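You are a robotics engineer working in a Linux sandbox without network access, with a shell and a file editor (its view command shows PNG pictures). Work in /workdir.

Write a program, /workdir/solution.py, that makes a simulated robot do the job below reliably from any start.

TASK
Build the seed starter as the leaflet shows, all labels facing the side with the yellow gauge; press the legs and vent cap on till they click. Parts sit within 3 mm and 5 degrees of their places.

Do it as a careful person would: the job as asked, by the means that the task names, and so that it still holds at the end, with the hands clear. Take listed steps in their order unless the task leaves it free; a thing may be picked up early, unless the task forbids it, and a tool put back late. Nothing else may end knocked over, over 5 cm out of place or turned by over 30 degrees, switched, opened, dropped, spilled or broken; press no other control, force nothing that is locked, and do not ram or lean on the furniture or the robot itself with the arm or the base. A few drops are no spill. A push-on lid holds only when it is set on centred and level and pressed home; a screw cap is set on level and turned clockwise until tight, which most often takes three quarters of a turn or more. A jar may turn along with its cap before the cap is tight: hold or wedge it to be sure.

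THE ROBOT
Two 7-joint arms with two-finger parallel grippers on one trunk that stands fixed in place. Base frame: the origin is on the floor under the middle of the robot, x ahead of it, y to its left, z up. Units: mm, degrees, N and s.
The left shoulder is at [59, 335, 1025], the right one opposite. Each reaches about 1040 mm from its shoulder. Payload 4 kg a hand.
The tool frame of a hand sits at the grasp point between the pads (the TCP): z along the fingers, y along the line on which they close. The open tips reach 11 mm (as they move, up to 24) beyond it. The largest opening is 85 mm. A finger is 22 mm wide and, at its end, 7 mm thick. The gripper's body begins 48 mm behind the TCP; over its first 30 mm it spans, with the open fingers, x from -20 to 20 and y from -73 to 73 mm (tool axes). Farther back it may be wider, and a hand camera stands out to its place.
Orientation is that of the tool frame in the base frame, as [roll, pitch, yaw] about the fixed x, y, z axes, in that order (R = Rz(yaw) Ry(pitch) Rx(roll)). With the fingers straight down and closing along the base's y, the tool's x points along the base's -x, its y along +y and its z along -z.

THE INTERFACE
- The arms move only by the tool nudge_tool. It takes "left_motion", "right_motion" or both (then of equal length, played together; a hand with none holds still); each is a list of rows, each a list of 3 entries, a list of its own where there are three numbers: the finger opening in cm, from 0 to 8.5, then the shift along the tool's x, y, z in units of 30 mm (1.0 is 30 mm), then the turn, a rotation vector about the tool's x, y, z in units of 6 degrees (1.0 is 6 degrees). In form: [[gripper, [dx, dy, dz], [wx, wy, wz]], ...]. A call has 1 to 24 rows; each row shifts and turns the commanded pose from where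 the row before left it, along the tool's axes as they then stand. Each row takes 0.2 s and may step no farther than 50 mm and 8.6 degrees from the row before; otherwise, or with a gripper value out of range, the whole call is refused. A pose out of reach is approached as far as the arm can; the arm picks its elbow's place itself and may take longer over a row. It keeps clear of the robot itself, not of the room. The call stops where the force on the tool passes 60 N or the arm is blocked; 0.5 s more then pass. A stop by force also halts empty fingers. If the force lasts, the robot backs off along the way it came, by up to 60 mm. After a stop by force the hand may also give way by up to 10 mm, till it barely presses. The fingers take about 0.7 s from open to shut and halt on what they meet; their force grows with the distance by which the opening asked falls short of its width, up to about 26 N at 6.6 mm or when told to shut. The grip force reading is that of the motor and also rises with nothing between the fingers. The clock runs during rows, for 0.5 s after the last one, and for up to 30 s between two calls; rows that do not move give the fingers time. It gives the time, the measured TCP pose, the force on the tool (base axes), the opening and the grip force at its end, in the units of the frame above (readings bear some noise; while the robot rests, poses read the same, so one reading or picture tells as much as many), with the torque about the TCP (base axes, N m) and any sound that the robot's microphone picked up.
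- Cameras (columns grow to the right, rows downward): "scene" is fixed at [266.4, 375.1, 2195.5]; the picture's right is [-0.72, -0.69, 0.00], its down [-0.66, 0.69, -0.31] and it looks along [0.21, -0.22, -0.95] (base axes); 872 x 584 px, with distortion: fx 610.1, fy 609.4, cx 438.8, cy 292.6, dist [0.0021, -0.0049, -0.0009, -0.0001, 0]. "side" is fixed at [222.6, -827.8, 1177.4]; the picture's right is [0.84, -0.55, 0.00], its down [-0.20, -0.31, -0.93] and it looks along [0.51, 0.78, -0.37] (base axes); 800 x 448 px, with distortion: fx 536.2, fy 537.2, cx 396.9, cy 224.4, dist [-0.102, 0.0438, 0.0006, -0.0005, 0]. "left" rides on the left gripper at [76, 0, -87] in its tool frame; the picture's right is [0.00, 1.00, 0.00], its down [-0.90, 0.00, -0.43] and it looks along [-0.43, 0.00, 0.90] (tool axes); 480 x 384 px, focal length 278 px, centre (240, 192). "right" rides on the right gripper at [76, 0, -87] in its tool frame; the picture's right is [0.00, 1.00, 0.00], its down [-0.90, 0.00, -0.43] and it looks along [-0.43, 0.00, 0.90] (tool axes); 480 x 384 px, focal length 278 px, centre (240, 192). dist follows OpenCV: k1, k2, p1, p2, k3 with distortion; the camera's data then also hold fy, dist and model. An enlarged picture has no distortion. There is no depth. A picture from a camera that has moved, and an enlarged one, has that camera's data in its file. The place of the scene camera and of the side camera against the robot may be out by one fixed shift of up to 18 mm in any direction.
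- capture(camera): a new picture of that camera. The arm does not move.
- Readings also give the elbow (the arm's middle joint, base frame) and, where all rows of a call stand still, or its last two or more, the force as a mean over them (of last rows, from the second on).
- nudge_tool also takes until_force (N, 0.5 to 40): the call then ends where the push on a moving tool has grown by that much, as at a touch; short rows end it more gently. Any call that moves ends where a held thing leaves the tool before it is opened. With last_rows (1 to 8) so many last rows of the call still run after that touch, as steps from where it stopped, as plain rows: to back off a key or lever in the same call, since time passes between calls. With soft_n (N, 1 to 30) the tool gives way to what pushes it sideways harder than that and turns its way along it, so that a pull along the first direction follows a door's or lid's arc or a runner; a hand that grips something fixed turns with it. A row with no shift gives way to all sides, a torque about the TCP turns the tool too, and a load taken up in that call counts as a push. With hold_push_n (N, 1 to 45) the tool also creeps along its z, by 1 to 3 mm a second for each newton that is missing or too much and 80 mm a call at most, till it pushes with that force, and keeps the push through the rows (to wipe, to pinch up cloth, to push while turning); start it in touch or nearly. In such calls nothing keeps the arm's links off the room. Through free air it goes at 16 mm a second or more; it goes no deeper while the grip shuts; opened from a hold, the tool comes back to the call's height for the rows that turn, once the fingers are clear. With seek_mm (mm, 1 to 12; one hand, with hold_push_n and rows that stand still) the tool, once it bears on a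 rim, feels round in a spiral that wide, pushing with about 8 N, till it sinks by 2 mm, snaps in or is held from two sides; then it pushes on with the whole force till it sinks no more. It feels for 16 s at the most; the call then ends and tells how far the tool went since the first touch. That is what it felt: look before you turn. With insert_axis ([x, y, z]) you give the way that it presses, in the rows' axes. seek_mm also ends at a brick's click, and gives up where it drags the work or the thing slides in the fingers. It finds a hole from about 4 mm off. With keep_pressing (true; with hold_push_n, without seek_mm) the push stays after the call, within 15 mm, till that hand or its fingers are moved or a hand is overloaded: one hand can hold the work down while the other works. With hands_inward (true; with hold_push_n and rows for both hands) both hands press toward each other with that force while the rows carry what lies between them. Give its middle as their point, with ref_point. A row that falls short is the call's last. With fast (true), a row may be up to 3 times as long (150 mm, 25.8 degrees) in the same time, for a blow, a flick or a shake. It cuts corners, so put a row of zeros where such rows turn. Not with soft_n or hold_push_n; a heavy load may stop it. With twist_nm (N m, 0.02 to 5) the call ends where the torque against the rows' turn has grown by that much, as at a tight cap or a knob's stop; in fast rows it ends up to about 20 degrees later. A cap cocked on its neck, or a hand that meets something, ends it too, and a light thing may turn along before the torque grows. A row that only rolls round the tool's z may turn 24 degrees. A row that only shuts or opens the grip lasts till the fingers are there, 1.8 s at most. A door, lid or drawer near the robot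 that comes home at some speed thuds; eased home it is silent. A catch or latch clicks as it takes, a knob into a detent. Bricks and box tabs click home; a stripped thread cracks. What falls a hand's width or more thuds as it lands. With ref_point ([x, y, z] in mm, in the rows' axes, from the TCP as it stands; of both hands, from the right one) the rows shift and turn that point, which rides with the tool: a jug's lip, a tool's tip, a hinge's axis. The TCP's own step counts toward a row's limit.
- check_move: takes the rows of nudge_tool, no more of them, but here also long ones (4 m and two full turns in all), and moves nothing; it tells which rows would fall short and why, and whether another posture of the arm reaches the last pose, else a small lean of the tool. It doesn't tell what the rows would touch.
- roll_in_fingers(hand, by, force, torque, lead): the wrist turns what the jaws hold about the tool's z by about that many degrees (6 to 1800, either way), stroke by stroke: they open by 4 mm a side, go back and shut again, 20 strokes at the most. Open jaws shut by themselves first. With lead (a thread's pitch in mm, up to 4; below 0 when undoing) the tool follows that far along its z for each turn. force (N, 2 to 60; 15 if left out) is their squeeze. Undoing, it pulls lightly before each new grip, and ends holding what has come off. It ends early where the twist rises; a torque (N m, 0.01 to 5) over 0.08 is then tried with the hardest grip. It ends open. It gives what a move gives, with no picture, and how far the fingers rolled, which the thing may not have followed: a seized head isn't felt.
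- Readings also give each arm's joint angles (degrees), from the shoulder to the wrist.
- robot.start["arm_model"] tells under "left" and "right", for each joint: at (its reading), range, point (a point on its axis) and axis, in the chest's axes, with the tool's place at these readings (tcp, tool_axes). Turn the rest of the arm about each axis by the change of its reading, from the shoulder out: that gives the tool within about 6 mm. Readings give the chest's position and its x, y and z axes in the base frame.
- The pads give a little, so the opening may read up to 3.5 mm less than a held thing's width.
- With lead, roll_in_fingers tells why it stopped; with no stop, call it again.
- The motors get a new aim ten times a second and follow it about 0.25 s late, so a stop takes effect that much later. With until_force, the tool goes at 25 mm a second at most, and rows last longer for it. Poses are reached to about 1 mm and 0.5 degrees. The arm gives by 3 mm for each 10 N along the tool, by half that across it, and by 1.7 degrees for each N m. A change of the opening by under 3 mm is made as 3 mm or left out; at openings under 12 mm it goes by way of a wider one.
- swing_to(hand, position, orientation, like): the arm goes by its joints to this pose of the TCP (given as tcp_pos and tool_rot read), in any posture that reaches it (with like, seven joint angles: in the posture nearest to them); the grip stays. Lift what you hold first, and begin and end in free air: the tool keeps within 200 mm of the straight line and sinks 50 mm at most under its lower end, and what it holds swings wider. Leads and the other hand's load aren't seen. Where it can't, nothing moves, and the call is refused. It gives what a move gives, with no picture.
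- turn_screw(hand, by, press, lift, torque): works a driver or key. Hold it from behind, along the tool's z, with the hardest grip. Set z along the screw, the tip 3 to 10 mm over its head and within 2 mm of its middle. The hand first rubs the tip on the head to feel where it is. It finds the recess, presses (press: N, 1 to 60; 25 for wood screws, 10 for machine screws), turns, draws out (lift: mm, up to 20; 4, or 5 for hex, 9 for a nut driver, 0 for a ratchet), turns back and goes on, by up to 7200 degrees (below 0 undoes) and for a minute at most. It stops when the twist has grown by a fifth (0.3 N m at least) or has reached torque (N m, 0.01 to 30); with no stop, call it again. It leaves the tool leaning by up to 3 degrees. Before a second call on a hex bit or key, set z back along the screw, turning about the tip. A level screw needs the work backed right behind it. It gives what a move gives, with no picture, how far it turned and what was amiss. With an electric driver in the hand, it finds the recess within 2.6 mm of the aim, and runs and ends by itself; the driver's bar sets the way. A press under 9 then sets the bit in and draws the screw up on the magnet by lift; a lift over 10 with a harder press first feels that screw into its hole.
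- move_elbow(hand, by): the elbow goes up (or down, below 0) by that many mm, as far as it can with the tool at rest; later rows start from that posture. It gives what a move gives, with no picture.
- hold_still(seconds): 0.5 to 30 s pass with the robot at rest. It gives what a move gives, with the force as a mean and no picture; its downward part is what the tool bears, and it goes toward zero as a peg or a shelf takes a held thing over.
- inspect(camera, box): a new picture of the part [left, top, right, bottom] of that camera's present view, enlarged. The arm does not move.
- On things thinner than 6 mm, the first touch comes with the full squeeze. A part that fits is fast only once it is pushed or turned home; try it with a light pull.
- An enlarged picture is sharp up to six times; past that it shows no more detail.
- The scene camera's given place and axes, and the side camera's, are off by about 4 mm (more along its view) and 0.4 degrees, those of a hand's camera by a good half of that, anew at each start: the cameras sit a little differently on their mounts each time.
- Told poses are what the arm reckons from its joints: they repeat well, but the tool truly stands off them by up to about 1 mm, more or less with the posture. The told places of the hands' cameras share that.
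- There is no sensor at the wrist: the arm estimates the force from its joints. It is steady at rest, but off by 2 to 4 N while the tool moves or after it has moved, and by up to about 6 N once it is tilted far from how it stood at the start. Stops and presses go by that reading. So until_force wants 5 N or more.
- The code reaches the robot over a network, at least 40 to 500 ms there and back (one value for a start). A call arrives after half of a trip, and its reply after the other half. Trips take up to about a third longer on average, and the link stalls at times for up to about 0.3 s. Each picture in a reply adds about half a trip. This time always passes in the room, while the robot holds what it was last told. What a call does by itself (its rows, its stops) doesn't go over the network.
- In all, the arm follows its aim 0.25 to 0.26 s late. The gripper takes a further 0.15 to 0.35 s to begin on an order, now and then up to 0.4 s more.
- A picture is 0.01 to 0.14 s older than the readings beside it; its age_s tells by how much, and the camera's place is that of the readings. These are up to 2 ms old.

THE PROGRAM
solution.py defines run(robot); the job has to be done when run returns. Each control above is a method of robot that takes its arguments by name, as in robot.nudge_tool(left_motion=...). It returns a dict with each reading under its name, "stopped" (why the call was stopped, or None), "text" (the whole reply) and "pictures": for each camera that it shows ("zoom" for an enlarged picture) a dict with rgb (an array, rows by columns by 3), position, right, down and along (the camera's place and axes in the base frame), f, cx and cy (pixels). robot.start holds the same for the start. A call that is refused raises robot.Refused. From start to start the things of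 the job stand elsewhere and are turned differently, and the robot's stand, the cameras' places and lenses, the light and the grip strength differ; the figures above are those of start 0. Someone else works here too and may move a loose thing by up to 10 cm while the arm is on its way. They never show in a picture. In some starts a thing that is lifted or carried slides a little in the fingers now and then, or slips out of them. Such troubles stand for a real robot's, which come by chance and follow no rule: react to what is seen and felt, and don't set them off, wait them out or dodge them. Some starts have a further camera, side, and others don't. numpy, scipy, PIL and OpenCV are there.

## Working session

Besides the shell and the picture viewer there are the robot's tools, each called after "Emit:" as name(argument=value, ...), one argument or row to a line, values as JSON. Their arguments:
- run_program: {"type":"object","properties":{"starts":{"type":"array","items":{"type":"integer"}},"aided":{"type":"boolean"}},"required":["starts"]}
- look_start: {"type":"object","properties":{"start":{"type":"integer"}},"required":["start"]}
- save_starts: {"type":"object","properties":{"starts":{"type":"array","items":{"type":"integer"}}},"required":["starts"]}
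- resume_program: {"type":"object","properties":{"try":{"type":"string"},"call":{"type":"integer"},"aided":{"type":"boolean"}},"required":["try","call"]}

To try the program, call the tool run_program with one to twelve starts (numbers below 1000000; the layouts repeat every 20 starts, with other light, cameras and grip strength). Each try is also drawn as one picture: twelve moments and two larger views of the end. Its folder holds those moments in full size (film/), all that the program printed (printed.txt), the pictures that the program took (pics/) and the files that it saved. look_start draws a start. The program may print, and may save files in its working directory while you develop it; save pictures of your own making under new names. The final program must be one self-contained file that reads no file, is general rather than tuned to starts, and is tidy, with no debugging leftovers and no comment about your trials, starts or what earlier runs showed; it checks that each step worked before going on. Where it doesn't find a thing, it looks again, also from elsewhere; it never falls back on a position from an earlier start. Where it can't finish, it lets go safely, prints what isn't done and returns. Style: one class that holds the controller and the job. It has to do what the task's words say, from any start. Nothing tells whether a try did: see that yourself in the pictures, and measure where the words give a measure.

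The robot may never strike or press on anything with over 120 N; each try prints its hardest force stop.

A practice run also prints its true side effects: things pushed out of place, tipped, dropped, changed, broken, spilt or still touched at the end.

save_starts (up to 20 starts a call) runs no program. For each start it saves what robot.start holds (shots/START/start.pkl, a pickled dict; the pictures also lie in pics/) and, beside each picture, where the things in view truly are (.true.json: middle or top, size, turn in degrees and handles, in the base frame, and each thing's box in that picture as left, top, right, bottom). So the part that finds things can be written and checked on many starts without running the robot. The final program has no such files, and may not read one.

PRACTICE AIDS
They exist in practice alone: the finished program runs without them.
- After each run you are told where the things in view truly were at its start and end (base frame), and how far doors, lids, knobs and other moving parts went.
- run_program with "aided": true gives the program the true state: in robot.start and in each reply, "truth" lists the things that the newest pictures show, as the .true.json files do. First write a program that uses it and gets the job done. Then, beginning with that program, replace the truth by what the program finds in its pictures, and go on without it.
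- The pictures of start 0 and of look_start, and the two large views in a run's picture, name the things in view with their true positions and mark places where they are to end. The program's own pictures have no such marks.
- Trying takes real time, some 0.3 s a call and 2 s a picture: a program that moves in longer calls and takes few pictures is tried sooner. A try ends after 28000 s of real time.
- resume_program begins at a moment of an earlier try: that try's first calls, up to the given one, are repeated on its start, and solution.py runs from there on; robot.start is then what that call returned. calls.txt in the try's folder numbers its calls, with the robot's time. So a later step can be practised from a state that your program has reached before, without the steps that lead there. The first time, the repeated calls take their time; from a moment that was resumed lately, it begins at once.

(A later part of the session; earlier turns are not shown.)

```bash
cd /workdir; cat src/60_skills.py
```

```text
    # ------------------------------------------------------------------------- looking closely

    def viewpoint(self, hand, tool, thing):
        """A clear pose over a tool pose from which the hand's camera sees most of a thing."""
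        load = self.load[hand]
        options = []
        for rise, ahead, aside in product((0, 30, 60), (0, -35, 35, -70), (0, -35, 35)):
            shift = carried(upright((0, 0, 0), self.heading(hand, tool)), (ahead, aside, 0))
            pose = self.within_reach(hand, raised(self.aloft(hand, shifted(tool, shift)), rise))
            if load:
                load.thing.pose = pose @ load.hold
            view = self.view_from(hand, pose, load.width if load else 85)
            points = carried(thing.pose, SHAPES[thing.kind].points)
            seen = self.in_sight(view, points[::2], self.screens(thing)).mean()
            options.append((np.hypot(ahead, aside) / 600 + pose[2, 3] / (300 if load else 1000)
                            - seen + min(self.strain(hand, pose), 20) / 40, len(options), pose))
        return min(options)[2]

    def refit(self, picture, thing, *spreads, pivot=None):
        """Corrects a thing's pose by a picture, by a wider spread only if that fits far better.

        Returns the score of the fit, or 0 if none convinces.
        """
        guess, least, best = thing.pose, CONVINCING.get(thing.kind, 0.55), 0
        for spread in spreads:
            pose, score = self.fit([picture], thing.kind, guess, spread, pivot,
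                                   self.screens(thing))
            if score > least:
                thing.pose, least, best = pose, score - 0.04, score
            least += 0.12
            if least > 0.95:
                break
        return best

    def picture_of(self, hand, thing, margin=12):
        return self.close_up(hand, carried(thing.pose, SHAPES[thing.kind].points), margin)

    def confirm(self, hand, thing):
        """Makes sure of a loose thing's place and of its neighbours' before the hand goes down."""
        picture = self.picture_of(hand, thing, 55)
        if thing.slot:
            rack = self.loose("rack")[0]
            if not self.refit(picture, rack, (2, 3, 0.5, 0.4, 0.2, 1)):
                self.forget(rack)
                return False
            self.fill_rack(rack)
            return self.fit([picture], thing.kind, thing.pose, spread_of(thing.kind),
                            screens=self.screens(thing))[1] > 0.4
        for other in self.standing():
            if other.loose and other is not thing and not other.exact and self.gap(
                    carried(thing.pose, SHAPES[thing.kind].points), [other]).min() < 60:
                other.exact = self.refit(picture, other, spread_of(other.kind)) > 0
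        thing.exact = self.refit(picture, thing, spread_of(thing.kind)) > 0
        if thing.exact and thing.kind == "pot":
            thing.pose = self.along_slot([picture], thing.pose)
        if thing.exact and thing.kind == "cap":
            thing.pose = self.holes_on_top([picture], thing.pose)
        return thing.exact

    def check_load(self, hand):
        """Measures how the load really sits in the fingers, unless they hide it."""
        load, tool = self.load[hand], self.tool(hand)
        thing, pivot = load.thing, tool @ load.pivot
        self.require(self.holds(hand), f"keeping hold of the {thing.kind}")
        thing.pose = guess = tool @ load.hold
        picture = self.picture_of(hand, thing)
        # A pot shows too little of a slight tilt, and hangs as it was taken.
        tilt = 0.1 if thing.kind == "pot" else 1
        best = self.refit(picture, thing, (1, 0.3, 1, 0.5 * tilt, 1.2 * tilt, 0.7),
                          (2, 0.3, 2, 0.5 * tilt, 4 * tilt, 1), (6, 0.3, 6, 0.5, 12, 2),
                          pivot=pivot)
        # After a poor fit it may have slid and swung far; a label seen edge-on would not tell.
        if best < 0.8 and load.width > 5:
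            for sink, swing in product((0, 10), range(-24, 25, 8)):
                slid = pivot @ pose_at((0, 0, -sink), (0, swing, 0))
                pose, score = self.fit([picture], thing.kind, slid @ inverse(pivot) @ guess,
                                       (3, 0.3, 4, 0.5, 4, 1), slid, self.screens(thing))
                if score > max(best, 0.93):
                    thing.pose, best = pose, score
        load.hold = inverse(tool) @ thing.pose

    # ------------------------------------------------------------------------- handling things

    def holds(self, hand):
        load = self.load[hand]
        return bool(load) and max(load.width - 5, 1) < self.opening(hand) < load.width + 4

    def take_hold(self, hand, thing, hold):
        """Shuts the fingers on a thing; they centre it between them."""
        before = self.grip[hand]
        self.set_grip(hand, 0)
        slip = (inverse(self.tool(hand)) @ thing.pose @ hold.tool)[:3, 3] * (1, 0, 1)
        place = pose_at(slip) @ inverse(hold.tool)
        self.load[hand] = Record(thing=thing, hold=place, pivot=place @ hold.pivot,
                                 width=hold.width, origin=thing.pose, slot=thing.slot)
        if not self.holds(hand):
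            self.load[hand] = None
            self.set_grip(hand, before)
        self.require(self.load[hand], f"gripping the {thing.kind}")
        thing.slot, thing.stray, self.tried = None, False, []

    def let_go(self, hand, play=6):
        load = self.load[hand]
        self.set_grip(hand, max(load.width + play, 12))
        load.thing.pose = self.tool(hand) @ load.hold
        self.load[hand] = None

    def rise(self, hand):
        self.aim[hand] = self.tool(hand)
        return self.glide(hand, self.aloft(hand, self.aim[hand]), pace=30)

    def pick(self, thing, plan, seat):
        """Lifts a thing after a close look at it; returns the plan as that look leaves it."""
        if not thing.stray:
            self.give_way(plan.hand)
            self.open_wide(plan.hand)
            self.travel(plan.hand, self.viewpoint(plan.hand, thing.pose @ plan.grasp.tool, thing))
            self.require(self.confirm(plan.hand, thing), f"finding the {thing.kind} at its place")
            plan, _ = self.route([thing], seat)
            self.require(plan, f"finding a grasp on the {thing.kind}")
        roll = wrapped(2 * azimuth(thing.pose[2, :3])) / 2
        if plan.grasp.flat and abs(roll) < 12:
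            # Both tips have to bear on the table, and so slight a roll is an error of sight.
            thing.pose = thing.pose @ upright((0, 0, 0), roll)
        hand, tool = plan.hand, thing.pose @ plan.grasp.tool
        up = unit(UP - tool[2, 1] * tool[:3, 1])
        top = carried(thing.pose, SHAPES[thing.kind].points)[:, 2].max()
        tips = carried(tool, hand_points(round(plan.grasp.width))[0])[:, 2].min()
        above = shifted(tool, up * (max(top - tips, 0) + 12) / up[2])
        self.give_way(hand)
        self.tried.append(tool)
        self.require(self.travel(hand, self.aloft(hand, above)), f"reaching the {thing.kind}")
        self.set_grip(hand, max(plan.grasp.width + plan.play, 12))
        # Under the deck the finger tips may land on one of its slats.
        spare = 9 if thing.kind == "deck" else 3
        clear = self.glide(hand, above, pace=30) and self.feel_down(
            hand, shifted(tool, up * 2 * plan.grasp.flat), 2 if plan.grasp.flat else 4, up) < spare
        self.require(clear, f"getting the fingers round the {thing.kind}")
        if plan.grasp.flat:
            self.feel_down(hand, shifted(tool, -7 * up), 0.6, up)
            self.follow(hand, [shifted(self.tool(hand), -3 * up)])
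        self.take_hold(hand, thing, plan.grasp)
        self.require(self.rise(hand) and self.holds(hand), f"lifting the {thing.kind}")
        return plan

    def hand_over(self, giver, plan):
        """Holds a slender thing out over the tray, top up, for the other hand to take."""
        taker, load = plan.hand, self.load[giver]
        thing = load.thing
        point = np.minimum(self.tray.pose[:3, 3], (640, np.inf, np.inf))
        lean = np.sign(load.hold[0, 2]) * (45 + plan.grasp.lean / 2)
        tool = self.above_all(giver, tool_pose(point, -90 * HANDS[giver] * np.sign(lean), lean))
        self.require(self.carry(giver, tool), f"carrying the {thing.kind}")
        self.check_load(giver)
        towards = azimuth(-load.hold[2, :3])
        spin = towards if thing.kind == "leg" else 180 * round(towards / 180)
        load.hold = load.hold @ upright((0, 0, 0), spin)
        thing.pose = self.tool(giver) @ load.hold
        goal = thing.pose @ plan.grasp.tool
        self.grip[taker] = 40.0
        self.require(self.travel(taker, goal @ pose_at((0, 0, -60))) and self.glide(
            taker, goal, pace=12) and self.holds(giver), f"reaching for the {thing.kind}")
        self.take_hold(taker, thing, plan.grasp)
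        self.let_go(giver, 16)
        self.glide(giver, tool @ pose_at((0, 0, -80)), pace=25)
        self.park(giver)

    @staticmethod
    def settle(thing, step):
        """Notes a seated thing's place and turn as seen, but upright and at its seat's height."""
        top = carried(thing.pose, (0, 0, SHAPES[thing.kind].height))
        turn = turn_of(inverse(step.seat) @ thing.pose)[2] if SHAPES[thing.kind].turns else 0
        thing.pose = upright((*top[:2], step.seat[2, 3]),
                             azimuth(step.seat[:3, 0]) + wrapped(2 * turn) / 2)

    @staticmethod
    def seat_of(step):
        """Where a step's part belongs, given where the parts under it were last seen."""
        moves = [base.thing.pose @ inverse(base.seat) for base in step.bases]
        return np.mean(moves, 0) @ step.seat if moves else step.seat

    def sight_bases(self, hand, step):
        """Looks at what a part is to stand on, with the hand that is to set it there."""
        points = np.vstack([carried(base.thing.pose, SHAPES[base.kind].points)
                            for base in step.bases])
        picture = self.close_up(hand, points, 7)
        moves, unseen = [], []
        for base in step.bases:
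            before = base.thing.pose
            if step.kind == "dome":
                # Through the dome the deck is best told by the white pins of its legs.
                pose, score = self.fit([picture], "pins", before, (2, 2, 0.3, 0.2, 0.2, 0.7))
                base.thing.pose = pose if score > 0.55 else before
            else:
                self.refit(picture, base.thing, (1.5, 1.5, 0.3, 0.2, 0.2, 0.5))
            if base.thing.pose is before:
                unseen.append(base.thing)
            else:
                self.settle(base.thing, base)
                moves.append((base.thing.pose - before)[:3, 3])
        for thing in unseen if moves else ():
            thing.pose = shifted(thing.pose, np.mean(moves, 0))

    @staticmethod
    def corner_first(seat, goal, side):
        """The dome's way into the deck's rim: a corner, then the near edge, then all the rest."""
        corner = seat @ pose_at((-75, 116 * side, 0))
        # How far the corner is drawn in along x and y, and how far the dome is tipped towards it.
        stages = [(4.5, 6, 3, 4.5), (4.5, -2, 3, 4.5), (4.5, -2, 0, 4.5), (4.5, 0, 0, 4.5),
                  (-3.5, 0, 0, 4.5), (-3.5, 0, 0, 0), (0, 0, 0, 0)]
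        return [corner @ pose_at((x, -side * y, 1), (-side * roll, -pitch, 0))
                @ inverse(corner) @ goal for pair in zip(stages, stages[1:])
                for x, y, roll, pitch in np.linspace(*pair, 6)]

    def lower_load(self, hand, step, spin, drop=0.0):
        """Brings the load down on a seat, aiming anew each time that it catches on something."""
        load, kind = self.load[hand], step.kind
        entry = ENTRY[kind] - drop if step.bases or load.slot else 5
        wide, side = 7 if kind in LABEL_ORDER else 1.5, HANDS[hand]
        for nudge in ((0, 0), (0, 0), (0, wide), (0, -wide), (1.5, 0), (-1.5, 0)):
            goal = self.seat_of(step) @ spin @ inverse(load.hold)
            view = (self.viewpoint(hand, goal, step.bases[0].thing) if len(step.bases) == 1
                    else self.aloft(hand, goal))
            self.require(self.carry(hand, view), f"carrying the {kind}")
            self.check_load(hand)
            if step.bases:
                self.sight_bases(hand, step)
            seat = shifted(self.seat_of(step), (*nudge, drop))
            goal = seat @ spin @ inverse(load.hold)
            first, *rest = (self.corner_first(seat, goal, side) if kind == "dome" and step.bases
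                            else [goal])
            over = self.aloft(hand, first)
            lead = self.way(hand, self.aim[hand], raised(over, max(
                self.aim[hand][2, 3] - over[2, 3], 0)), 30)
            self.require(self.glide(hand, raised(first, entry + 15), lead=lead, pace=30),
                         f"bringing the {kind} down")
            pace, beyond, short = 2.5 if entry > 20 else 1.2, 0 if drop else 5, np.inf
            if not rest or (self.feel_down(hand, first, pace) < 3.5 and self.follow(hand, rest)):
                short = self.feel_down(hand, raised(goal, -beyond), pace) - beyond
            self.require(self.holds(hand), f"keeping hold of the {kind}")
            if short < SLACK[kind]:
                return
            self.rise(hand)
            side = -side
        raise RuntimeError(f"fitting the {kind} in")

    def set_down(self, hand, place):
        """Puts the load down in a clear place."""
        thing = self.load[hand].thing
        self.lower_load(hand, Record(kind=thing.kind, seat=place, bases=[]), np.eye(4))
        self.let_go(hand)
        thing.pose = place
        self.rise(hand)
        if on_edge(thing):
            self.forget(thing)

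    def press(self, hand):
        """Pushes straight down in stages till there is a click, then eases off."""
        start = self.aim[hand] = self.tool(hand)
        self.sounds = ""
        for _ in range(9):
            stage = (start - self.tool(hand))[:3, 3] * (1, 1, 0) - 3 * UP
            self.follow(hand, [shifted(self.aim[hand], stage * share) for share in (0.5, 1)])
            if self.sounds or self.force(hand)[2] > 33:
                break
        self.follow(hand, [raised(self.tool(hand), -1)])
        return bool(self.sounds)

    def tap(self, thing):
        """Presses home with the finger tips a part that stands on its seat without a click."""
        height, opening = CLICKING[thing.kind]
        plan = self.plan(thing, [grasp((0, 0, height), heading, lean, opening) for lean in LEANS
                                 for heading in range(0, 360, 15)], None)
        self.require(plan, f"reaching the {thing.kind} to press it")
        hand, tool = plan.hand, thing.pose @ plan.grasp.tool
        self.give_way(hand)
        self.set_grip(hand, opening)
        self.require(self.travel(hand, raised(tool, 22)), f"reaching the {thing.kind} to press it")
        self.feel_down(hand, raised(tool, -6))
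        self.press(hand)
        self.rise(hand)
        return hand

    def nearest_seat(self, thing, step):
        return min(self.like_seats(thing, self.seat_of(step)),
                   key=lambda seat: np.linalg.norm(seat - thing.pose))

    def sits(self, thing, step):
        """Whether a thing stands on a step's seat."""
        model, miss = SHAPES[thing.kind], inverse(self.nearest_seat(thing, step)) @ thing.pose
        middle = UP * model.height / 2
        return (np.linalg.norm((carried(miss, middle) - middle)[:2]) < 3.5
                and (carried(miss, model.points) - model.points)[:, 2].max()
                < (3.2 if thing.kind == "dome" else 4.2)
                and np.linalg.norm(turn_of(miss)[:2 + bool(model.turns)]) < 4.5)

    def check_seat(self, hand, thing, step):
        """Looks at a thing that was let go, and ticks its step off if it stands on its seat."""
        thing.pose = self.nearest_seat(thing, step)
        self.open_wide(hand)
        self.travel(hand, self.viewpoint(hand, self.aim[hand], thing))
        self.require(self.refit(self.picture_of(hand, thing), thing, (1.5, 1.5, 2, 1.5, 1.5, 1.5),
                                (4, 4, 5, 4, 4, 4)), f"seeing the {thing.kind} on its seat")
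        if self.sits(thing, step):
            self.tick_off(thing, step)

    def tick_off(self, thing, step):
        self.settle(thing, step)
        thing.loose, step.thing = False, thing

    # --------------------------------------------------------------------------------- the job

    def loose(self, kind):
        return [thing for thing in self.things if thing.kind == kind and thing.loose]

    def unload(self, hand):
        """Sets down what is in a hand, where it came from or where there is room, if it can."""
        load = self.load[hand]
        self.give_way(hand)
        self.rise(hand)
        places = [load.origin] if load.slot or load.thing.kind == "deck" else self.rests(load.thing)
        hold = Record(tool=inverse(load.hold), width=load.width, cost=0)
        plan = places and self.plan(load.thing, [hold], places, [hand], fetch=False)
        try:
            self.require(plan, "finding room")
            self.set_down(hand, plan.seat)
            load.thing.slot = load.slot
            return True
        except RuntimeError:
            if self.opening(hand) > 1:
                tool = self.tool(hand)
                self.feel_down(hand, raised(tool, self.table - self.lowest(hand, tool)), 3)
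            return False

    def recover(self):
        """Gets both hands empty and clear; tells whether a load was set down in a known place."""
        known = False
        for hand in sorted(HANDS, key=lambda hand: bool(self.load[hand])):
            if self.load[hand]:
                self.set_grip(hand, 0)
                known = self.opening(hand) > 1 and self.unload(hand)
            if self.load[hand]:
                self.let_go(hand)
            self.rise(hand)
        return known

    def bring(self, thing, plan, step):
        """Fetches a part and seats it, or sets it where it can be taken better."""
        seat = self.seat_of(step)
        plan = self.pick(thing, plan, seat)
        if plan.aside:
            self.set_down(plan.hand, plan.seat)
            return
        if plan.taker:
            self.hand_over(plan.hand, plan.taker)
            plan = plan.taker
        hand = plan.hand
        self.lower_load(hand, step, inverse(seat) @ plan.seat, plan.drop)
        clicked = step.kind not in CLICKING or self.press(hand)
        self.let_go(hand)
        self.rise(hand)
        if not clicked:
            thing.pose = self.nearest_seat(thing, step)
            hand = self.tap(thing)
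        self.check_seat(hand, thing, step)

    def try_step(self, step):
        """Makes one move towards a step; parts that have strayed go first."""
        self.search(step.kind)
        parts = self.loose(step.kind)
        suspects = parts
        try:
            for thing in parts:
                if thing.stray and self.sits(thing, step):
                    if step.kind in CLICKING:
                        self.check_seat(self.tap(thing), thing, step)
                    else:
                        self.tick_off(thing, step)
                    return
            plan, thing = self.route([each for each in parts if each.stray], self.seat_of(step))
            if not plan:
                plan, thing = self.route(parts, self.seat_of(step))
            self.require(plan, f"finding a {step.kind} that can be taken")
            suspects = [thing]
            self.bring(thing, plan, step)
        except (RuntimeError, self.robot.Refused):
            for thing in () if self.recover() else suspects:
                self.forget(thing)
            raise

    def persist(self, action, done, tries, trouble):
        """Repeats an action till its end is reached, and raises the last trouble if it is not."""
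        for _ in range(tries):
            try:
                action()
            except (RuntimeError, self.robot.Refused) as error:
                trouble = error
            if done():
                return
        raise RuntimeError(trouble)

    def install(self, step):
        self.persist(lambda: self.try_step(step), lambda: step.thing, 12,
                     f"seating the {step.kind}")

    def leaflet(self):
        """The steps in their order, each with its part, its seat and the steps under it."""
        def step(kind, place, level, bases=()):
            return Record(kind=kind, seat=self.tray.pose @ pose_at((*place, level)), bases=bases,
                          thing=None)
        pegs = [step("peg", place, 0) for place in PEG_PLACES]
        for peg in pegs:
            peg.thing = part("peg", peg.seat, loose=False)
            self.things.append(peg.thing)
        legs = [step("leg", place, TRAY_FLOOR, [peg]) for place, peg in zip(PEG_PLACES, pegs)]
        deck = step("deck", (0, 0), DECK_LEVEL, legs)
        pots = [step("pot", place, TRAY_FLOOR, [deck]) for place in POT_PLACES]
        labels = [step(kind, place, TRAY_FLOOR + SLOT_FLOOR, [pot])
                  for kind, place, pot in zip(2 * LABEL_ORDER, POT_PLACES, pots)]
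        dome = step("dome", (0, 0), DECK_LEVEL + DECK_PLATE, [deck])
        cap = step("cap", (0, 0), DECK_LEVEL + DECK_PLATE + CAP_LEVEL, [dome])
        return [*legs, deck, *pots, *labels, dome, cap]

    def prepare(self):
        """Finds the tray and all that lies about it."""
        self.find_tray()
        self.steps = self.leaflet()
        self.survey()
        self.read_rack()
        for kind in dict.fromkeys(step.kind for step in self.steps):
            self.search(kind)
        # The frame of slats that the deck lies on stays behind and takes up as much room as a tray.
        self.shunned = [part("tray", raised(deck.pose, -13)) for deck in self.loose("deck")]

    def build(self):
        """Does the job, or else stops with empty hands and tells what is left."""
        try:
            self.persist(self.prepare, lambda: self.steps, 3, "finding the tray")
            for step in self.steps:
                if not step.thing:
                    self.install(step)
        except RuntimeError as trouble:
            left = ", ".join(step.kind for step in self.steps if not step.thing) or "any part"
            print(f"Failed in {trouble}. Not in place: {left}.")
        for hand in HANDS:
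            self.park(hand)


def run(robot):
    SeedStarterBuilder(robot).build()
```

```bash
cd /workdir; cat src/47_strays.py; cat src/45_survey.py
```

```text
    # ---------------------------------------------------------- finding parts in any position

    def expected(self, picture):
        """For each pixel, the depth and the material of what is known to be there."""
        height, width = picture.rgb.shape[:2]
        pixels = np.stack(np.meshgrid(np.arange(0.5, width, 2), np.arange(0.5, height, 2)), -1)
        rays = np.dstack([(pixels - picture.centre) / picture.focal,
                          np.ones(pixels.shape[:2])]) @ picture.pose[:3, :3].T
        eye = picture.pose[:3, 3]
        depth = (self.table - eye[2]) / np.minimum(rays[..., 2], -0.01)
        material = np.zeros(depth.shape, int)
        names = list(MATERIALS)
        solids = [(pose, boxes + np.repeat((-2, 2), 3), "slate") for pose, boxes in picture.screens]
        for thing in self.standing():
            solids.append((thing.pose, SHAPES[thing.kind].boxes, MADE_OF[thing.kind]))
            if thing.kind == "pot":
                solids.append((thing.pose, np.array([box(25, 25, 60, 61.2)]), "soil"))
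        solids.append((self.tray.pose, np.array([box(5, 24, 0, 31, (-101, 0))]), "yellow"))
        for pose, boxes, name in solids:
            corners = self.project(picture, carried(pose, skin(boxes, 500)))[0] / 2
            (left, top), (right, bottom) = np.clip([corners.min(0), corners.max(0) + 2], 0,
                                                   width).astype(int)
            window = np.s_[top:bottom, left:right]
            hit = crossing(boxes, carried(inverse(pose), eye), rays[window] @ pose[:3, :3])
            material[window][hit < depth[window]] = names.index(name)
            depth[window] = np.minimum(depth[window], hit)
        return (each.repeat(2, 0).repeat(2, 1)[:height, :width] for each in (depth, material))

    def tints(self, picture):
        """A picture's colours in the terms of MATERIALS."""
        red, green, blue = np.moveaxis(np.log(picture.rgb + 8) - self.white[picture.camera], -1, 0)
        return np.dstack([red - green, blue - (red + green) / 2, (red + green + blue) / 3])

    def evidence(self, picture, kind):
        """Maps that are 1 where a part's colours show unexplained and -1 where they don't show."""
        tints = self.tints(picture)
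        shown = np.argmin([(((tints - mean) / spread) ** 2).sum(-1)
                           for mean, spread in MATERIALS.values()], 0)
        depth, known = self.expected(picture)
        scale = picture.focal[0] / np.median(depth)
        disc = cv2.getStructuringElement(cv2.MORPH_ELLIPSE, (2 * int(2.5 * scale) + 1,) * 2)
        maps = []
        for name in (MADE_OF[kind], "soil")[:1 + (kind == "pot")]:
            number = list(MATERIALS).index(name)
            mask = cv2.morphologyEx((shown == number).astype(np.uint8), cv2.MORPH_CLOSE, disc)
            explained = cv2.dilate((known == number).astype(np.uint8), disc)
            maps.append(np.where(mask, 1.0 - explained, -1.0).astype(np.float32))
        return Record(picture=picture, maps=np.array(maps), depth=depth, scale=scale)

    def clues(self, pictures, kind):
        """Places on the bench where a part's colour shows unexplained, likeliest first."""
        found, area = [], self.bench() + (60, 0, -150, 0)
        last = self.trail.get(kind, self.tray)
        if kind == "dome":
            return [np.r_[middle_of(last)[:2], self.table + 80]]
        size = np.sort(np.ptp(SHAPES[kind].points, axis=0))[1] / 3
        for picture in pictures:
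            view = self.evidence(picture, kind)
            mask = np.maximum(view.maps, 0).max(0)
            peaks = (cv2.GaussianBlur(mask, (0, 0), size * view.scale)
                     - cv2.blur(mask, (int(14 * size * view.scale),) * 2))
            for _ in range(12):
                row, column = np.unravel_index(peaks.argmax(), peaks.shape)
                point = carried(picture.pose, view.depth[row, column] * np.r_[
                    ((column, row) - picture.centre) / picture.focal, 1])
                away = np.hypot(*(point - last.pose[:3, 3])[:2])
                if (peaks[row, column] > 0.12 and point[2] < self.table + 170
                        and (point[:2] > area[:2]).all() and (point[:2] < area[2:]).all()):
                    found.append((away / 400 - peaks[row, column], len(found), point))
                cv2.circle(peaks, (int(column), int(row)), int(5 * size * view.scale), 0, -1)
        return [point for _, _, point in sorted(found)]

    def backing(self, view, maps, points, layers=0):
        """The evidence at points; none where something known hides them."""
        pixels, depth = self.project(view.picture, points)
        size = np.array(view.depth.shape[::-1])
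        column, row = np.moveaxis(np.clip(pixels + 0.5, 0, size - 1).astype(int), -1, 0)
        seen = ((pixels > 0) & (pixels < size - 1)).all(-1) & (depth < view.depth[row, column] + 9)
        return maps[layers, row, column] * seen

    def cover(self, views, blurred, kind, middles, turns):
        """For each trial pose, how much of the part's area lies on its colours."""
        hull = patches(kind)
        across = turns.as_matrix().transpose(0, 2, 1).astype(np.float32)
        points, normals = hull.points @ across + middles[:, None], hull.normals @ across
        total = -np.maximum(self.table - 2 - points[..., 2].min(1), 0) / 40
        for view, maps in zip(views, blurred):
            facing = normals @ unit(view.picture.pose[:3, 3] - middles)[..., None]
            total = total + 4 / len(views) * np.mean(
                np.maximum(facing[..., 0], 0) * self.backing(view, maps, points, hull.soil), 1)
        return total

    def match_colours(self, pictures, kind, point):
        """Poses near a point at which a part covers its colours in all pictures, best first."""
        views = [self.evidence(picture, kind) for picture in pictures]
        chance = self.chance
        size = np.linalg.norm(patches(kind).points, axis=1).max()

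        def blurred(width):
            return [np.array([cv2.GaussianBlur(each, (0, 0), width * view.scale)
                              for each in view.maps]) for view in views]
        middles = (chance.uniform((-1, -1, 0), (1, 1, 1), (60000, 3)) * (30 + size, 30 + size, 170)
                   + (*point[:2], self.table))
        rough = blurred(size / 8)
        merit = sum(self.backing(view, maps.max(0)[None] + 0.5, middles)
                    for view, maps in zip(views, rough))
        middles = middles[np.argsort(-merit)[:500]].repeat(6, 0)
        turns = Rotation.random(len(middles), random_state=chance)
        best = np.argsort(-self.cover(views, rough, kind, middles, turns))[:48]
        middles, turns = middles[best], turns[best]
        for share in np.repeat((1, 0.6, 0.35, 0.2, 0.1, 0.05), 3):
            steps = chance.normal(size=(len(middles), 24, 6)) * share
            steps[:, 0] = 0
            steps = steps.reshape(-1, 6)
            index = np.arange(len(middles)).repeat(24)
            middles = middles[index] + steps[:, :3] * size / 6
            turns = Rotation.from_rotvec(steps[:, 3:] * 0.35) * turns[index]
            merit = self.cover(views, blurred(size * share / 12), kind, middles, turns)
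            best = merit.reshape(-1, 24).argmax(1) + np.arange(0, len(merit), 24)
            best = best[np.argsort(-merit[best])[:max(len(best) - 2, 1)]]
            middles, turns = middles[best], turns[best]
        return merit[best[0]], [
            pose_at(middle, turn) @ pose_at((0, 0, -SHAPES[kind].height / 2))
            for middle, turn in zip(middles, turns.as_rotvec(degrees=True))]

    def chimney_near(self, pictures, point):
        """The place near a point at which all pictures show a white patch like the chimney."""
        across = np.arange(-200, 201, 5)
        places = np.stack(np.meshgrid(point[0] + across, point[1] + across,
                                      self.table + np.arange(85, 200, 5)), -1)
        places = places.reshape(len(across), -1, 3)
        merit = -np.linalg.norm((places - point)[..., :2], axis=-1) / 70
        for picture in pictures:
            tints = self.tints(picture)
            mask = np.float32((abs(tints - MATERIALS["white"][0])[..., :2] < 0.04).all(-1)
                              & (tints[..., 2] > 0.08))
            pixels, depth = self.project(picture, places)
            scale = picture.focal[0] / np.median(depth)
            peaks = (cv2.GaussianBlur(mask, (0, 0), 10 * scale)
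                     - cv2.blur(mask, (int(90 * scale),) * 2))
            merit += np.log(np.maximum(self.sample(Record(rgb=peaks), pixels), 0) + 0.03)
        return places.reshape(-1, 3)[merit.argmax()]

    def likely_poses(self, pictures, kind, point):
        """Guesses at the pose of a part near a point, and how far they may be out."""
        if kind == "dome":
            # It has no colour to go by, but hangs under its chimney.
            chimney = self.chimney_near(pictures, point)
            return [pose_at(chimney, (x, y, 0)) @ upright((0, 0, -CAP_LEVEL), yaw) for x, y, yaw in
                    product((0, -15, 15), (0, -15, 15), range(0, 180, 20))], (7, 7, 8, 5, 5, 6)
        merit, poses = self.match_colours(pictures, kind, point)
        guesses = []
        for pose in poses if merit > 0.2 else ():
            if len(guesses) < 6 and all(pose[:3, 2] @ other[:3, 2] < 0.98 for other in guesses):
                guesses += [pose, overturned(pose, SHAPES[kind].height)]
        if kind in LABEL_ORDER:
            # Colours hardly tell how a label is rolled; most often it lies on a face.
            guesses += [pose @ upright((0, 0, 0), azimuth(pose[2, :3])) for pose in guesses]
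        if kind == "deck":
            # It is too broad to flip over, and colours may be out by one of its windows.
            guesses = [pose @ pose_at((0, y, 0)) for pose in guesses if pose[2, 2] > 0
                       for y in (0, -60, 60)]
        return guesses, (1.5, 1.5, 1.5, 3, 3, 3)

    def identify(self, pictures, kind, point):
        """The part that the pictures show near a point, however it lies, or None."""
        guesses, spread = self.likely_poses(pictures, kind, point)
        screens = [(raised(pose, -SINKAGE), boxes)
                   for pose, boxes in self.screens(part(kind, upright(point)))]
        thing = None
        for guess in guesses:
            pose, score = self.fit(pictures, kind, guess, spread, None, screens)
            score -= max(self.table - 2 - carried(pose, SHAPES[kind].points)[:, 2].min(), 0) / 10
            if score > (thing.score if thing else 0.5):
                thing = part(kind, pose, exact=True, stray=True, score=score)
        if thing and kind == "pot":
            thing.pose = self.along_slot(pictures, thing.pose)
        if thing and kind == "cap":
            thing.pose = self.holes_on_top(pictures, thing.pose)
        return thing

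    def shows_colour(self, pictures, thing):
        """Whether a part's colours back its outlines, which clutter alone can feign."""
        views = [self.evidence(picture, thing.kind) for picture in pictures]
        cover = self.cover(views, [view.maps for view in views], thing.kind, middle_of(thing)[None],
                           Rotation.from_matrix(thing.pose[None, :3, :3]))
        return thing.score + cover[0] > 0.88

    def look_round(self, point, radius, count):
        """Hand pictures of a place, each from a side that differs from those before."""
        around = ring(radius, 0) + point
        screens = self.screens(part(None, upright(point)))
        options = []
        for hand, tool, cost in self.views(HANDS, point, 230 + 0.6 * radius):
            view = self.view_from(hand, tool, 85)
            seen = self.in_sight(view, ring(20, 10)[::4] + point, screens).mean()
            options.append(Record(hand=hand, tool=tool, side=unit(view.pose[:3, 3] - point),
                                  cost=cost + 5 * (1 - seen)))
        pictures, sides = [], []

        def demerit(option):
            apart = angle_between(np.array(sides or [UP]), option.side).min()
            return (option.cost + 2 * self.parked[option.hand]
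                    + (max(40 - apart, 0) / 4 if sides else apart / 8))
        while options and len(pictures) < count:
            best = min(options, key=demerit)
            options = [option for option in options if option.side @ best.side < 0.99]
            sides.append(best.side)
            pictures.append(self.look_from(best.hand, best.tool, np.r_[around, around + 40 * UP]))
        return pictures

    def examine(self, kind, point):
        """Looks at a place from three sides and adds the part that shows there, if any."""
        size = np.linalg.norm(patches(kind).points, axis=1).max()
        pictures = self.look_round(point, 40 + size, 3)
        thing = len(pictures) > 1 and self.identify(pictures, kind, point)
        if (thing and (kind == "dome" or self.shows_colour(pictures, thing))
                and (kind in ("deck", "dome") or self.has_room(thing))):
            self.things.append(thing)

    def glances(self, kind):
        """Pictures in which a missing part may show: of its last place, then of the whole bench."""
        last = self.trail.get(kind)
        if last and not last.stray:
            yield self.look_round(np.r_[middle_of(last)[:2], self.table + 20], 200, 1)
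        pictures = self.survey()
        if kind in LABEL_ORDER:
            self.read_rack()
        yield pictures
        for y, x in product((-440, -220, 0, 220, 440), (-90, 90)):
            point = self.tray.pose[:3, 3] + (x, y, 0)
            pictures = self.look_round(point, 200, 1)
            if pictures and kind in SIGHTS:
                self.take_stock(pictures, np.tile(point[:2], 2) + (-250, -250, 250, 250), [kind])
            yield pictures

    def search(self, kind):
        """Looks for the missing parts of a kind till all are known or no place is left."""
        if kind in LABEL_ORDER and self.missing("rack"):
            self.survey()
            self.read_rack()
        visited = []
        for pictures in self.glances(kind) if self.missing(kind) else ():
            for point in self.clues(pictures, kind)[:4] if self.missing(kind) else ():
                if self.missing(kind) and all(np.linalg.norm(point - other) > 40
                                              for other in visited):
                    visited.append(point)
                    self.examine(kind, point)
            if not self.missing(kind):
                return

    def recognise(self, pictures, kind, spot):
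        """A thing of this kind at a spot of the table, with the score of its outlines."""
        x, y, yaw = spot
        if kind == "leg":
            guesses = [lying((x, y, self.table + 8), yaw + turn, 50) for turn in (90, -90)]
        else:
            guesses = [upright((x, y, self.table + (13 if kind == "deck" else 0)), yaw)]
        pose, score = max((self.fit(pictures, kind, guess, spread_of(kind)) for guess in guesses),
                          key=lambda found: found[1])
        if kind == "pot":
            pose = self.along_slot(pictures, pose)
        return part(kind, pose, score=score)

    def along_slot(self, pictures, pose):
        """A pot's pose, turned so that its dark slot lies along its y axis."""
        line = np.c_[np.zeros(8), [-9, -8, -7, -6, 6, 7, 8, 9], np.full(8, 57.0)]

        def lightness(turned):
            points = carried(turned, line)
            return sum(np.log(self.sample(picture, self.project(picture, points)[0][None])
                              + 8).mean() for picture in pictures
                       if self.in_sight(picture, carried(pose, [(0, 0, 57)]))[0])
        return min((pose, pose @ upright((0, 0, 0), 90)), key=lightness)

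    def holes_on_top(self, pictures, pose):
        """A cap's pose, overturned if its holes show on its foot or are missing from its top."""
        height = SHAPES["cap"].height
        other = overturned(pose, height)

        def speckle(face):
            points, total = carried(face, ring(10, height)), 0
            for picture in pictures:
                facing = unit(picture.pose[:3, 3] - points[0]) @ face[:3, 2]
                light = np.log(self.sample(picture, self.project(picture, points)[0][None]) + 8)
                if facing > 0.3 and self.in_sight(picture, points).all():
                    total += facing * (abs(np.diff(light[0, :, 1])).mean() - 0.2)
            return total
        return max((pose, other), key=speckle)

    def standing(self):
        """All known things that are in no hand."""
        held = [load.thing for load in self.load.values() if load]
        return [thing for thing in self.things if not any(thing is each for each in held)]

    def screens(self, thing):
        """What may hide a thing from a camera; of the dome only the chimney does."""
        return [(other.pose, SHAPES[other.kind].boxes[-1 if other.kind == "dome" else 0:])
                for other in self.things
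                if other is not thing and np.linalg.norm(other.pose - thing.pose) < 300]

    def views(self, hands, point, distance):
        """Hands with poses and their strain, clear of all things, that look at a point."""
        distance += self.summit() - self.table - CHIMNEY_TOP
        tools = np.array([tool_pose(point, heading, lean) @ pose_at(
            -carried(CAMERA_MOUNT, (0, -0.15 * distance, distance)))
            for heading in range(-180, 180, 15) for lean in (0, 12, 25, 38, 50)])
        return [(hand, tool, cost) for hand in hands
                for cost, tool in zip(self.strain(hand, tools), tools)
                if cost < 3 and self.aloft(hand, tool)[2, 3] < tool[2, 3] + 5]

    def look_from(self, hand, tool, points):
        """Takes an empty hand to a pose and gives its picture of some points."""
        self.give_way(hand)
        self.grip[hand] = 85.0
        self.travel(hand, tool)
        return self.close_up(hand, points, 0)

    def sight_tray(self, hand):
        """Pictures of the tray from several sides, each with the pegs and their pixels."""
        arm = azimuth(self.tray.pose[:3, 3] - self.shoulder[hand])
        pegs = np.array([(x, y, 13.6) for x, y in PEG_PLACES])
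        sightings = []
        for turn, lean in ((0, 25), (-55, 25), (-100, 0), (55, 25), (100, 0)):
            guess = self.tray.pose
            options = self.views([hand], guess[:3, 3], 285)
            self.require(options, "reaching over the tray")
            _, tool, _ = min(options, key=lambda option: option[2] + (
                (self.heading(hand, option[1]) - arm - turn) / 15) ** 2
                + ((180 - tilt_of(option[1]) - lean) / 20) ** 2)
            picture = self.look_from(hand, tool, carried(guess, ring(250, 0)))
            spots = self.spot([picture], np.tile(guess[:2, 3], 2) + (-200, -240, 200, 240),
                              ["tray"])["tray"]
            if not spots:
                continue
            pose = self.recognise([picture], "tray", spots[0]).pose
            pose, score = self.fit([picture], "tray", pose, (2, 2, 5, 0.4, 0.4, 1))
            if pose[:3, 0] @ guess[:3, 0] < 0:
                pose = pose @ upright((0, 0, 0), 180)
            if score > 0.6:
                self.tray.pose = upright(pose[:3, 3], turn_of(pose)[2])
                seen = pegs[self.in_sight(picture, carried(pose, pegs))]
                sightings.append((picture, seen, self.project(picture, carried(pose, seen))[0]))
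        self.require(len(sightings) > 2, "finding the tray")
        self.note_white([each[0] for each in sightings])
        return sightings

    def sight_pads(self, pictures):
        """A hand camera's view of its own pads, with points on them and their pixels."""
        views = [Record(**{**vars(picture), "pose": CAMERA_MOUNT, "told": CAMERA_MOUNT,
                           "screens": [(np.eye(4), SHAPES["pads"].boxes)]}) for picture in pictures]
        pose, score = self.fit(views, "pads", np.eye(4), (2.5, 2.5, 2.5, 0.2, 0.2, 0.4), np.eye(4))
        self.require(score > 0.4, "seeing the fingers")
        points = np.array(list(product((-10, 10), (-43, 43), [7])))
        return views[0], points, self.project(views[0], carried(pose, points))[0]

    def calibrate(self):
        """Finds the tray's pose, the table's height and how each hand's camera sits."""
        trays = {hand: self.sight_tray(hand) for hand in HANDS}
        pads = [self.sight_pads([each[0] for each in trays[hand]]) for hand in HANDS]

        def miss(picture, points, pixels):
            picture.pose = picture.told @ self.camera_error[picture.camera]
            return self.project(picture, points)[0] - pixels

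        def misses(values):
            self.table = values[2]
            self.tray.pose = upright(values[:3], values[3])
            errors = values[4:].reshape(2, 2, 3)
            self.camera_error.update(zip(HANDS, (pose_at(*error) for error in errors)))
            found = [errors / [[2.3], [0.25]]] + [miss(*each) / 0.4 for each in pads]
            for picture, pegs, pixels in trays["left"] + trays["right"]:
                # The arm's own error shifts a whole picture, which tells less than its shape.
                off = miss(picture, carried(self.tray.pose, pegs), pixels)
                found.append((off - 0.7 * off.mean(0)) / 0.5)
            return np.concatenate([each.ravel() for each in found])
        first = np.r_[self.tray.pose[:3, 3], turn_of(self.tray.pose)[2], np.zeros(12)]
        misses(least_squares(misses, first, loss="soft_l1").x)

    def gauge_side(self, pictures, tray):
        """The tray's pose, turned so that the yellow gauge lies towards its -x."""
        def yellowness(pose):
            middle = carried(pose, (-100, 0, 0))
            view = self.top_view(pictures, np.tile(middle[:2], 2) + (-25, -25, 25, 25),
                                 self.table + 25)
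            return np.nansum(np.maximum(view[..., 1] - view[..., 2] - 0.6, 0))
        return max((tray, tray @ upright((0, 0, 0), 180)), key=yellowness)

    def bench(self):
        """The part of the table that the job takes up."""
        return np.tile(self.tray.pose[:2, 3], 2) + (-260, -660, 400, 660)

    def scene_pictures(self):
        """The scene camera's view of the bench in enlarged pieces."""
        for hand in HANDS:
            self.park(hand)
        whole = self.capture("scene")
        area = self.bench()
        grid = np.array([(x, y, self.table) for x in np.linspace(*area[::2], 12)
                         for y in np.linspace(*area[1::2], 24)])
        pixels, depth = self.project(whole, grid[self.in_sight(whole, grid)])
        size = np.array(whole.rgb.shape[1::-1])
        tile = size * min(whole.focal[0] / np.median(depth), 1.0)
        low, high = np.maximum(pixels.min(0) - 8, 0), np.minimum(pixels.max(0) + 8, size)
        counts = np.maximum(np.ceil((high - low - tile) / (0.92 * tile)), 0).astype(int) + 1
        corners = [np.minimum(corner, size - tile)
                   for corner in product(*map(np.linspace, low, high - tile, counts))]
        return [self.enlarge("scene", corner, corner + tile) for corner in corners
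                if ((pixels > corner) & (pixels < corner + tile)).all(1).sum() > 2]

    def find_tray(self):
        """Locates the tray and makes all three cameras agree about it."""
        for hand in HANDS:
            self.park(hand)
        whole = self.capture("scene")
        area = (250, -500, 1050, 500)
        spots = self.spot([whole], area, ["tray"])["tray"]
        for point in product((550, 750), (-150, 150), [self.table]):
            spots = spots or self.spot(self.look_round(point, 300, 1), area, ["tray"])["tray"]
        self.require(spots, "finding the tray")
        seen = upright((*spots[0][:2], self.table), wrapped(2 * spots[0][2]) / 2)
        self.tray = part("tray", seen, loose=False)
        self.things = [self.tray]
        self.calibrate()
        for hand in HANDS:
            self.park(hand)
        pixels, _ = self.project(whole, carried(seen, oblong(140, 180, 0)))
        close = [self.enlarge("scene", np.maximum(pixels.min(0), 0), pixels.max(0))]
        for spread in ((7, 7, 12, 0.3, 0.3, 3), (1, 1, 8, 0.2, 0.2, 0.5)):
            seen, _ = self.fit(close, "tray", seen, spread)
        self.camera_error["scene"] = self.tray.pose @ inverse(seen)
        close[0].pose = self.camera_error["scene"] @ close[0].told
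        self.tray.pose = self.gauge_side(close, self.tray.pose)
        self.note_white(close)

    def note_white(self, pictures):
        """Notes how the table round the tray shows in a camera, as a standard for colours."""
        area = np.tile(self.tray.pose[:2, 3], 2) + (-190, -280, 150, 280)
        self.white[pictures[0].camera] = self.table_colour(
            self.top_view(pictures, area, self.table))

    def has_room(self, thing):
        """Whether a thing's core is clear of all other known things."""
        corners = SHAPES[thing.kind].corners.reshape(-1, 3)
        core = 0.5 * (corners + corners.mean(0))
        points = carried(raised(thing.pose, SINKAGE), [*core, core.mean(0)])
        return self.gap(points, self.standing()).min() > 0

    def take_stock(self, pictures, area, kinds):
        """Adds the loose things that the pictures show and that are not known yet."""
        for kind, spots in self.spot(pictures, area, kinds).items():
            missing = self.missing(kind)
            found = [self.recognise(pictures, kind, spot) for spot in spots if missing]
            for thing in sorted(found, key=lambda thing: -thing.score):
                if missing and thing.score > SIGHTS[kind].sure and self.has_room(thing):
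                    self.things.append(thing)
                    missing -= 1

    def missing(self, kind):
        return COUNTS[kind] - sum(thing.kind == kind for thing in self.things)

    def forget(self, thing):
        """Takes a thing off the list, and with the rack the labels in it."""
        self.things = [other for other in self.things
                       if other is not thing and not (thing.kind == "rack" and other.slot)]
        self.trail[thing.kind] = thing

    def survey(self):
        """Finds the loose things with the scene camera and forgets those that are gone."""
        pictures = self.scene_pictures()
        for thing in self.standing():
            if thing.loose and thing.kind in SIGHTS and not thing.stray:
                pose, score = self.fit(pictures, thing.kind, thing.pose, spread_of(thing.kind),
                                       screens=self.screens(thing))
                if score < SIGHTS[thing.kind].sure:
                    self.forget(thing)
                elif np.linalg.norm(pose - thing.pose) > 2.2 * spread_of(thing.kind)[0]:
                    thing.pose, thing.exact = pose, False
        self.take_stock(pictures, self.bench(), [kind for kind in SIGHTS if kind != "tray"])
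        return pictures

    def read_rack(self):
        """Looks at the rack and notes which label stands in which of its slots."""
        if self.missing("rack"):
            return
        rack = self.loose("rack")[0]

        def awkwardness(tool, cost):
            slant = np.degrees(np.arcsin((tool @ CAMERA_MOUNT)[:3, 2] @ rack.pose[:3, 0]))
            return cost + ((abs(slant) - 30) / 8) ** 2 + 4 * (tool[:3, 1] @ rack.pose[:3, 0]) ** 2
        options = self.views(HANDS, carried(rack.pose, (0, 0, 50)), 270)
        if not options:
            return
        hand, tool, _ = min(options, key=lambda option: awkwardness(*option[1:]))
        picture = self.look_from(hand, tool, carried(rack.pose, skin([box(33, 126, 0, 95)], 500)))
        if not self.refit(picture, rack, (5, 7, 0.5, 0.2, 0.2, 2)):
            self.forget(rack)
            return
        self.things = [thing for thing in self.things if not thing.slot]
        self.fill_rack(rack)
        for place in RACK_PLACES:
            foot = rack.pose @ pose_at((0, place, RACK_FLOOR))
            face = carried(foot, list(product([0], (-7, -6, 6, 7), (50, 60, 70))))
            red, green, blue = np.median(np.log(self.sample(
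                picture, self.project(picture, face)[0][None]) + 8)[0], axis=0)
            tints = red - green - 0.5, green - blue - 0.55, blue - red - 0.2
            kind = LABEL_ORDER[np.argmax(tints)]
            _, score = self.fit([picture], kind, foot, (1.5, 2, 0.5, 1, 2, 2),
                                screens=[(rack.pose, SHAPES["rack"].boxes)])
            if score > 0.7 and self.missing(kind) and self.gap(
                    carried(foot, [(0, 0, 60)]), self.standing())[0] > 8:
                self.things.append(part(kind, foot, exact=True, slot=place))

    def fill_rack(self, rack):
        """Labels in the rack go by their slots, since they lean till they are gripped."""
        rack.pose = upright((*middle_of(rack)[:2], self.table),
                            wrapped(2 * azimuth(rack.pose[:3, 0])) / 2)
        for label in self.things:
            if label.slot:
                label.pose = rack.pose @ pose_at((0, label.slot, RACK_FLOOR))
```

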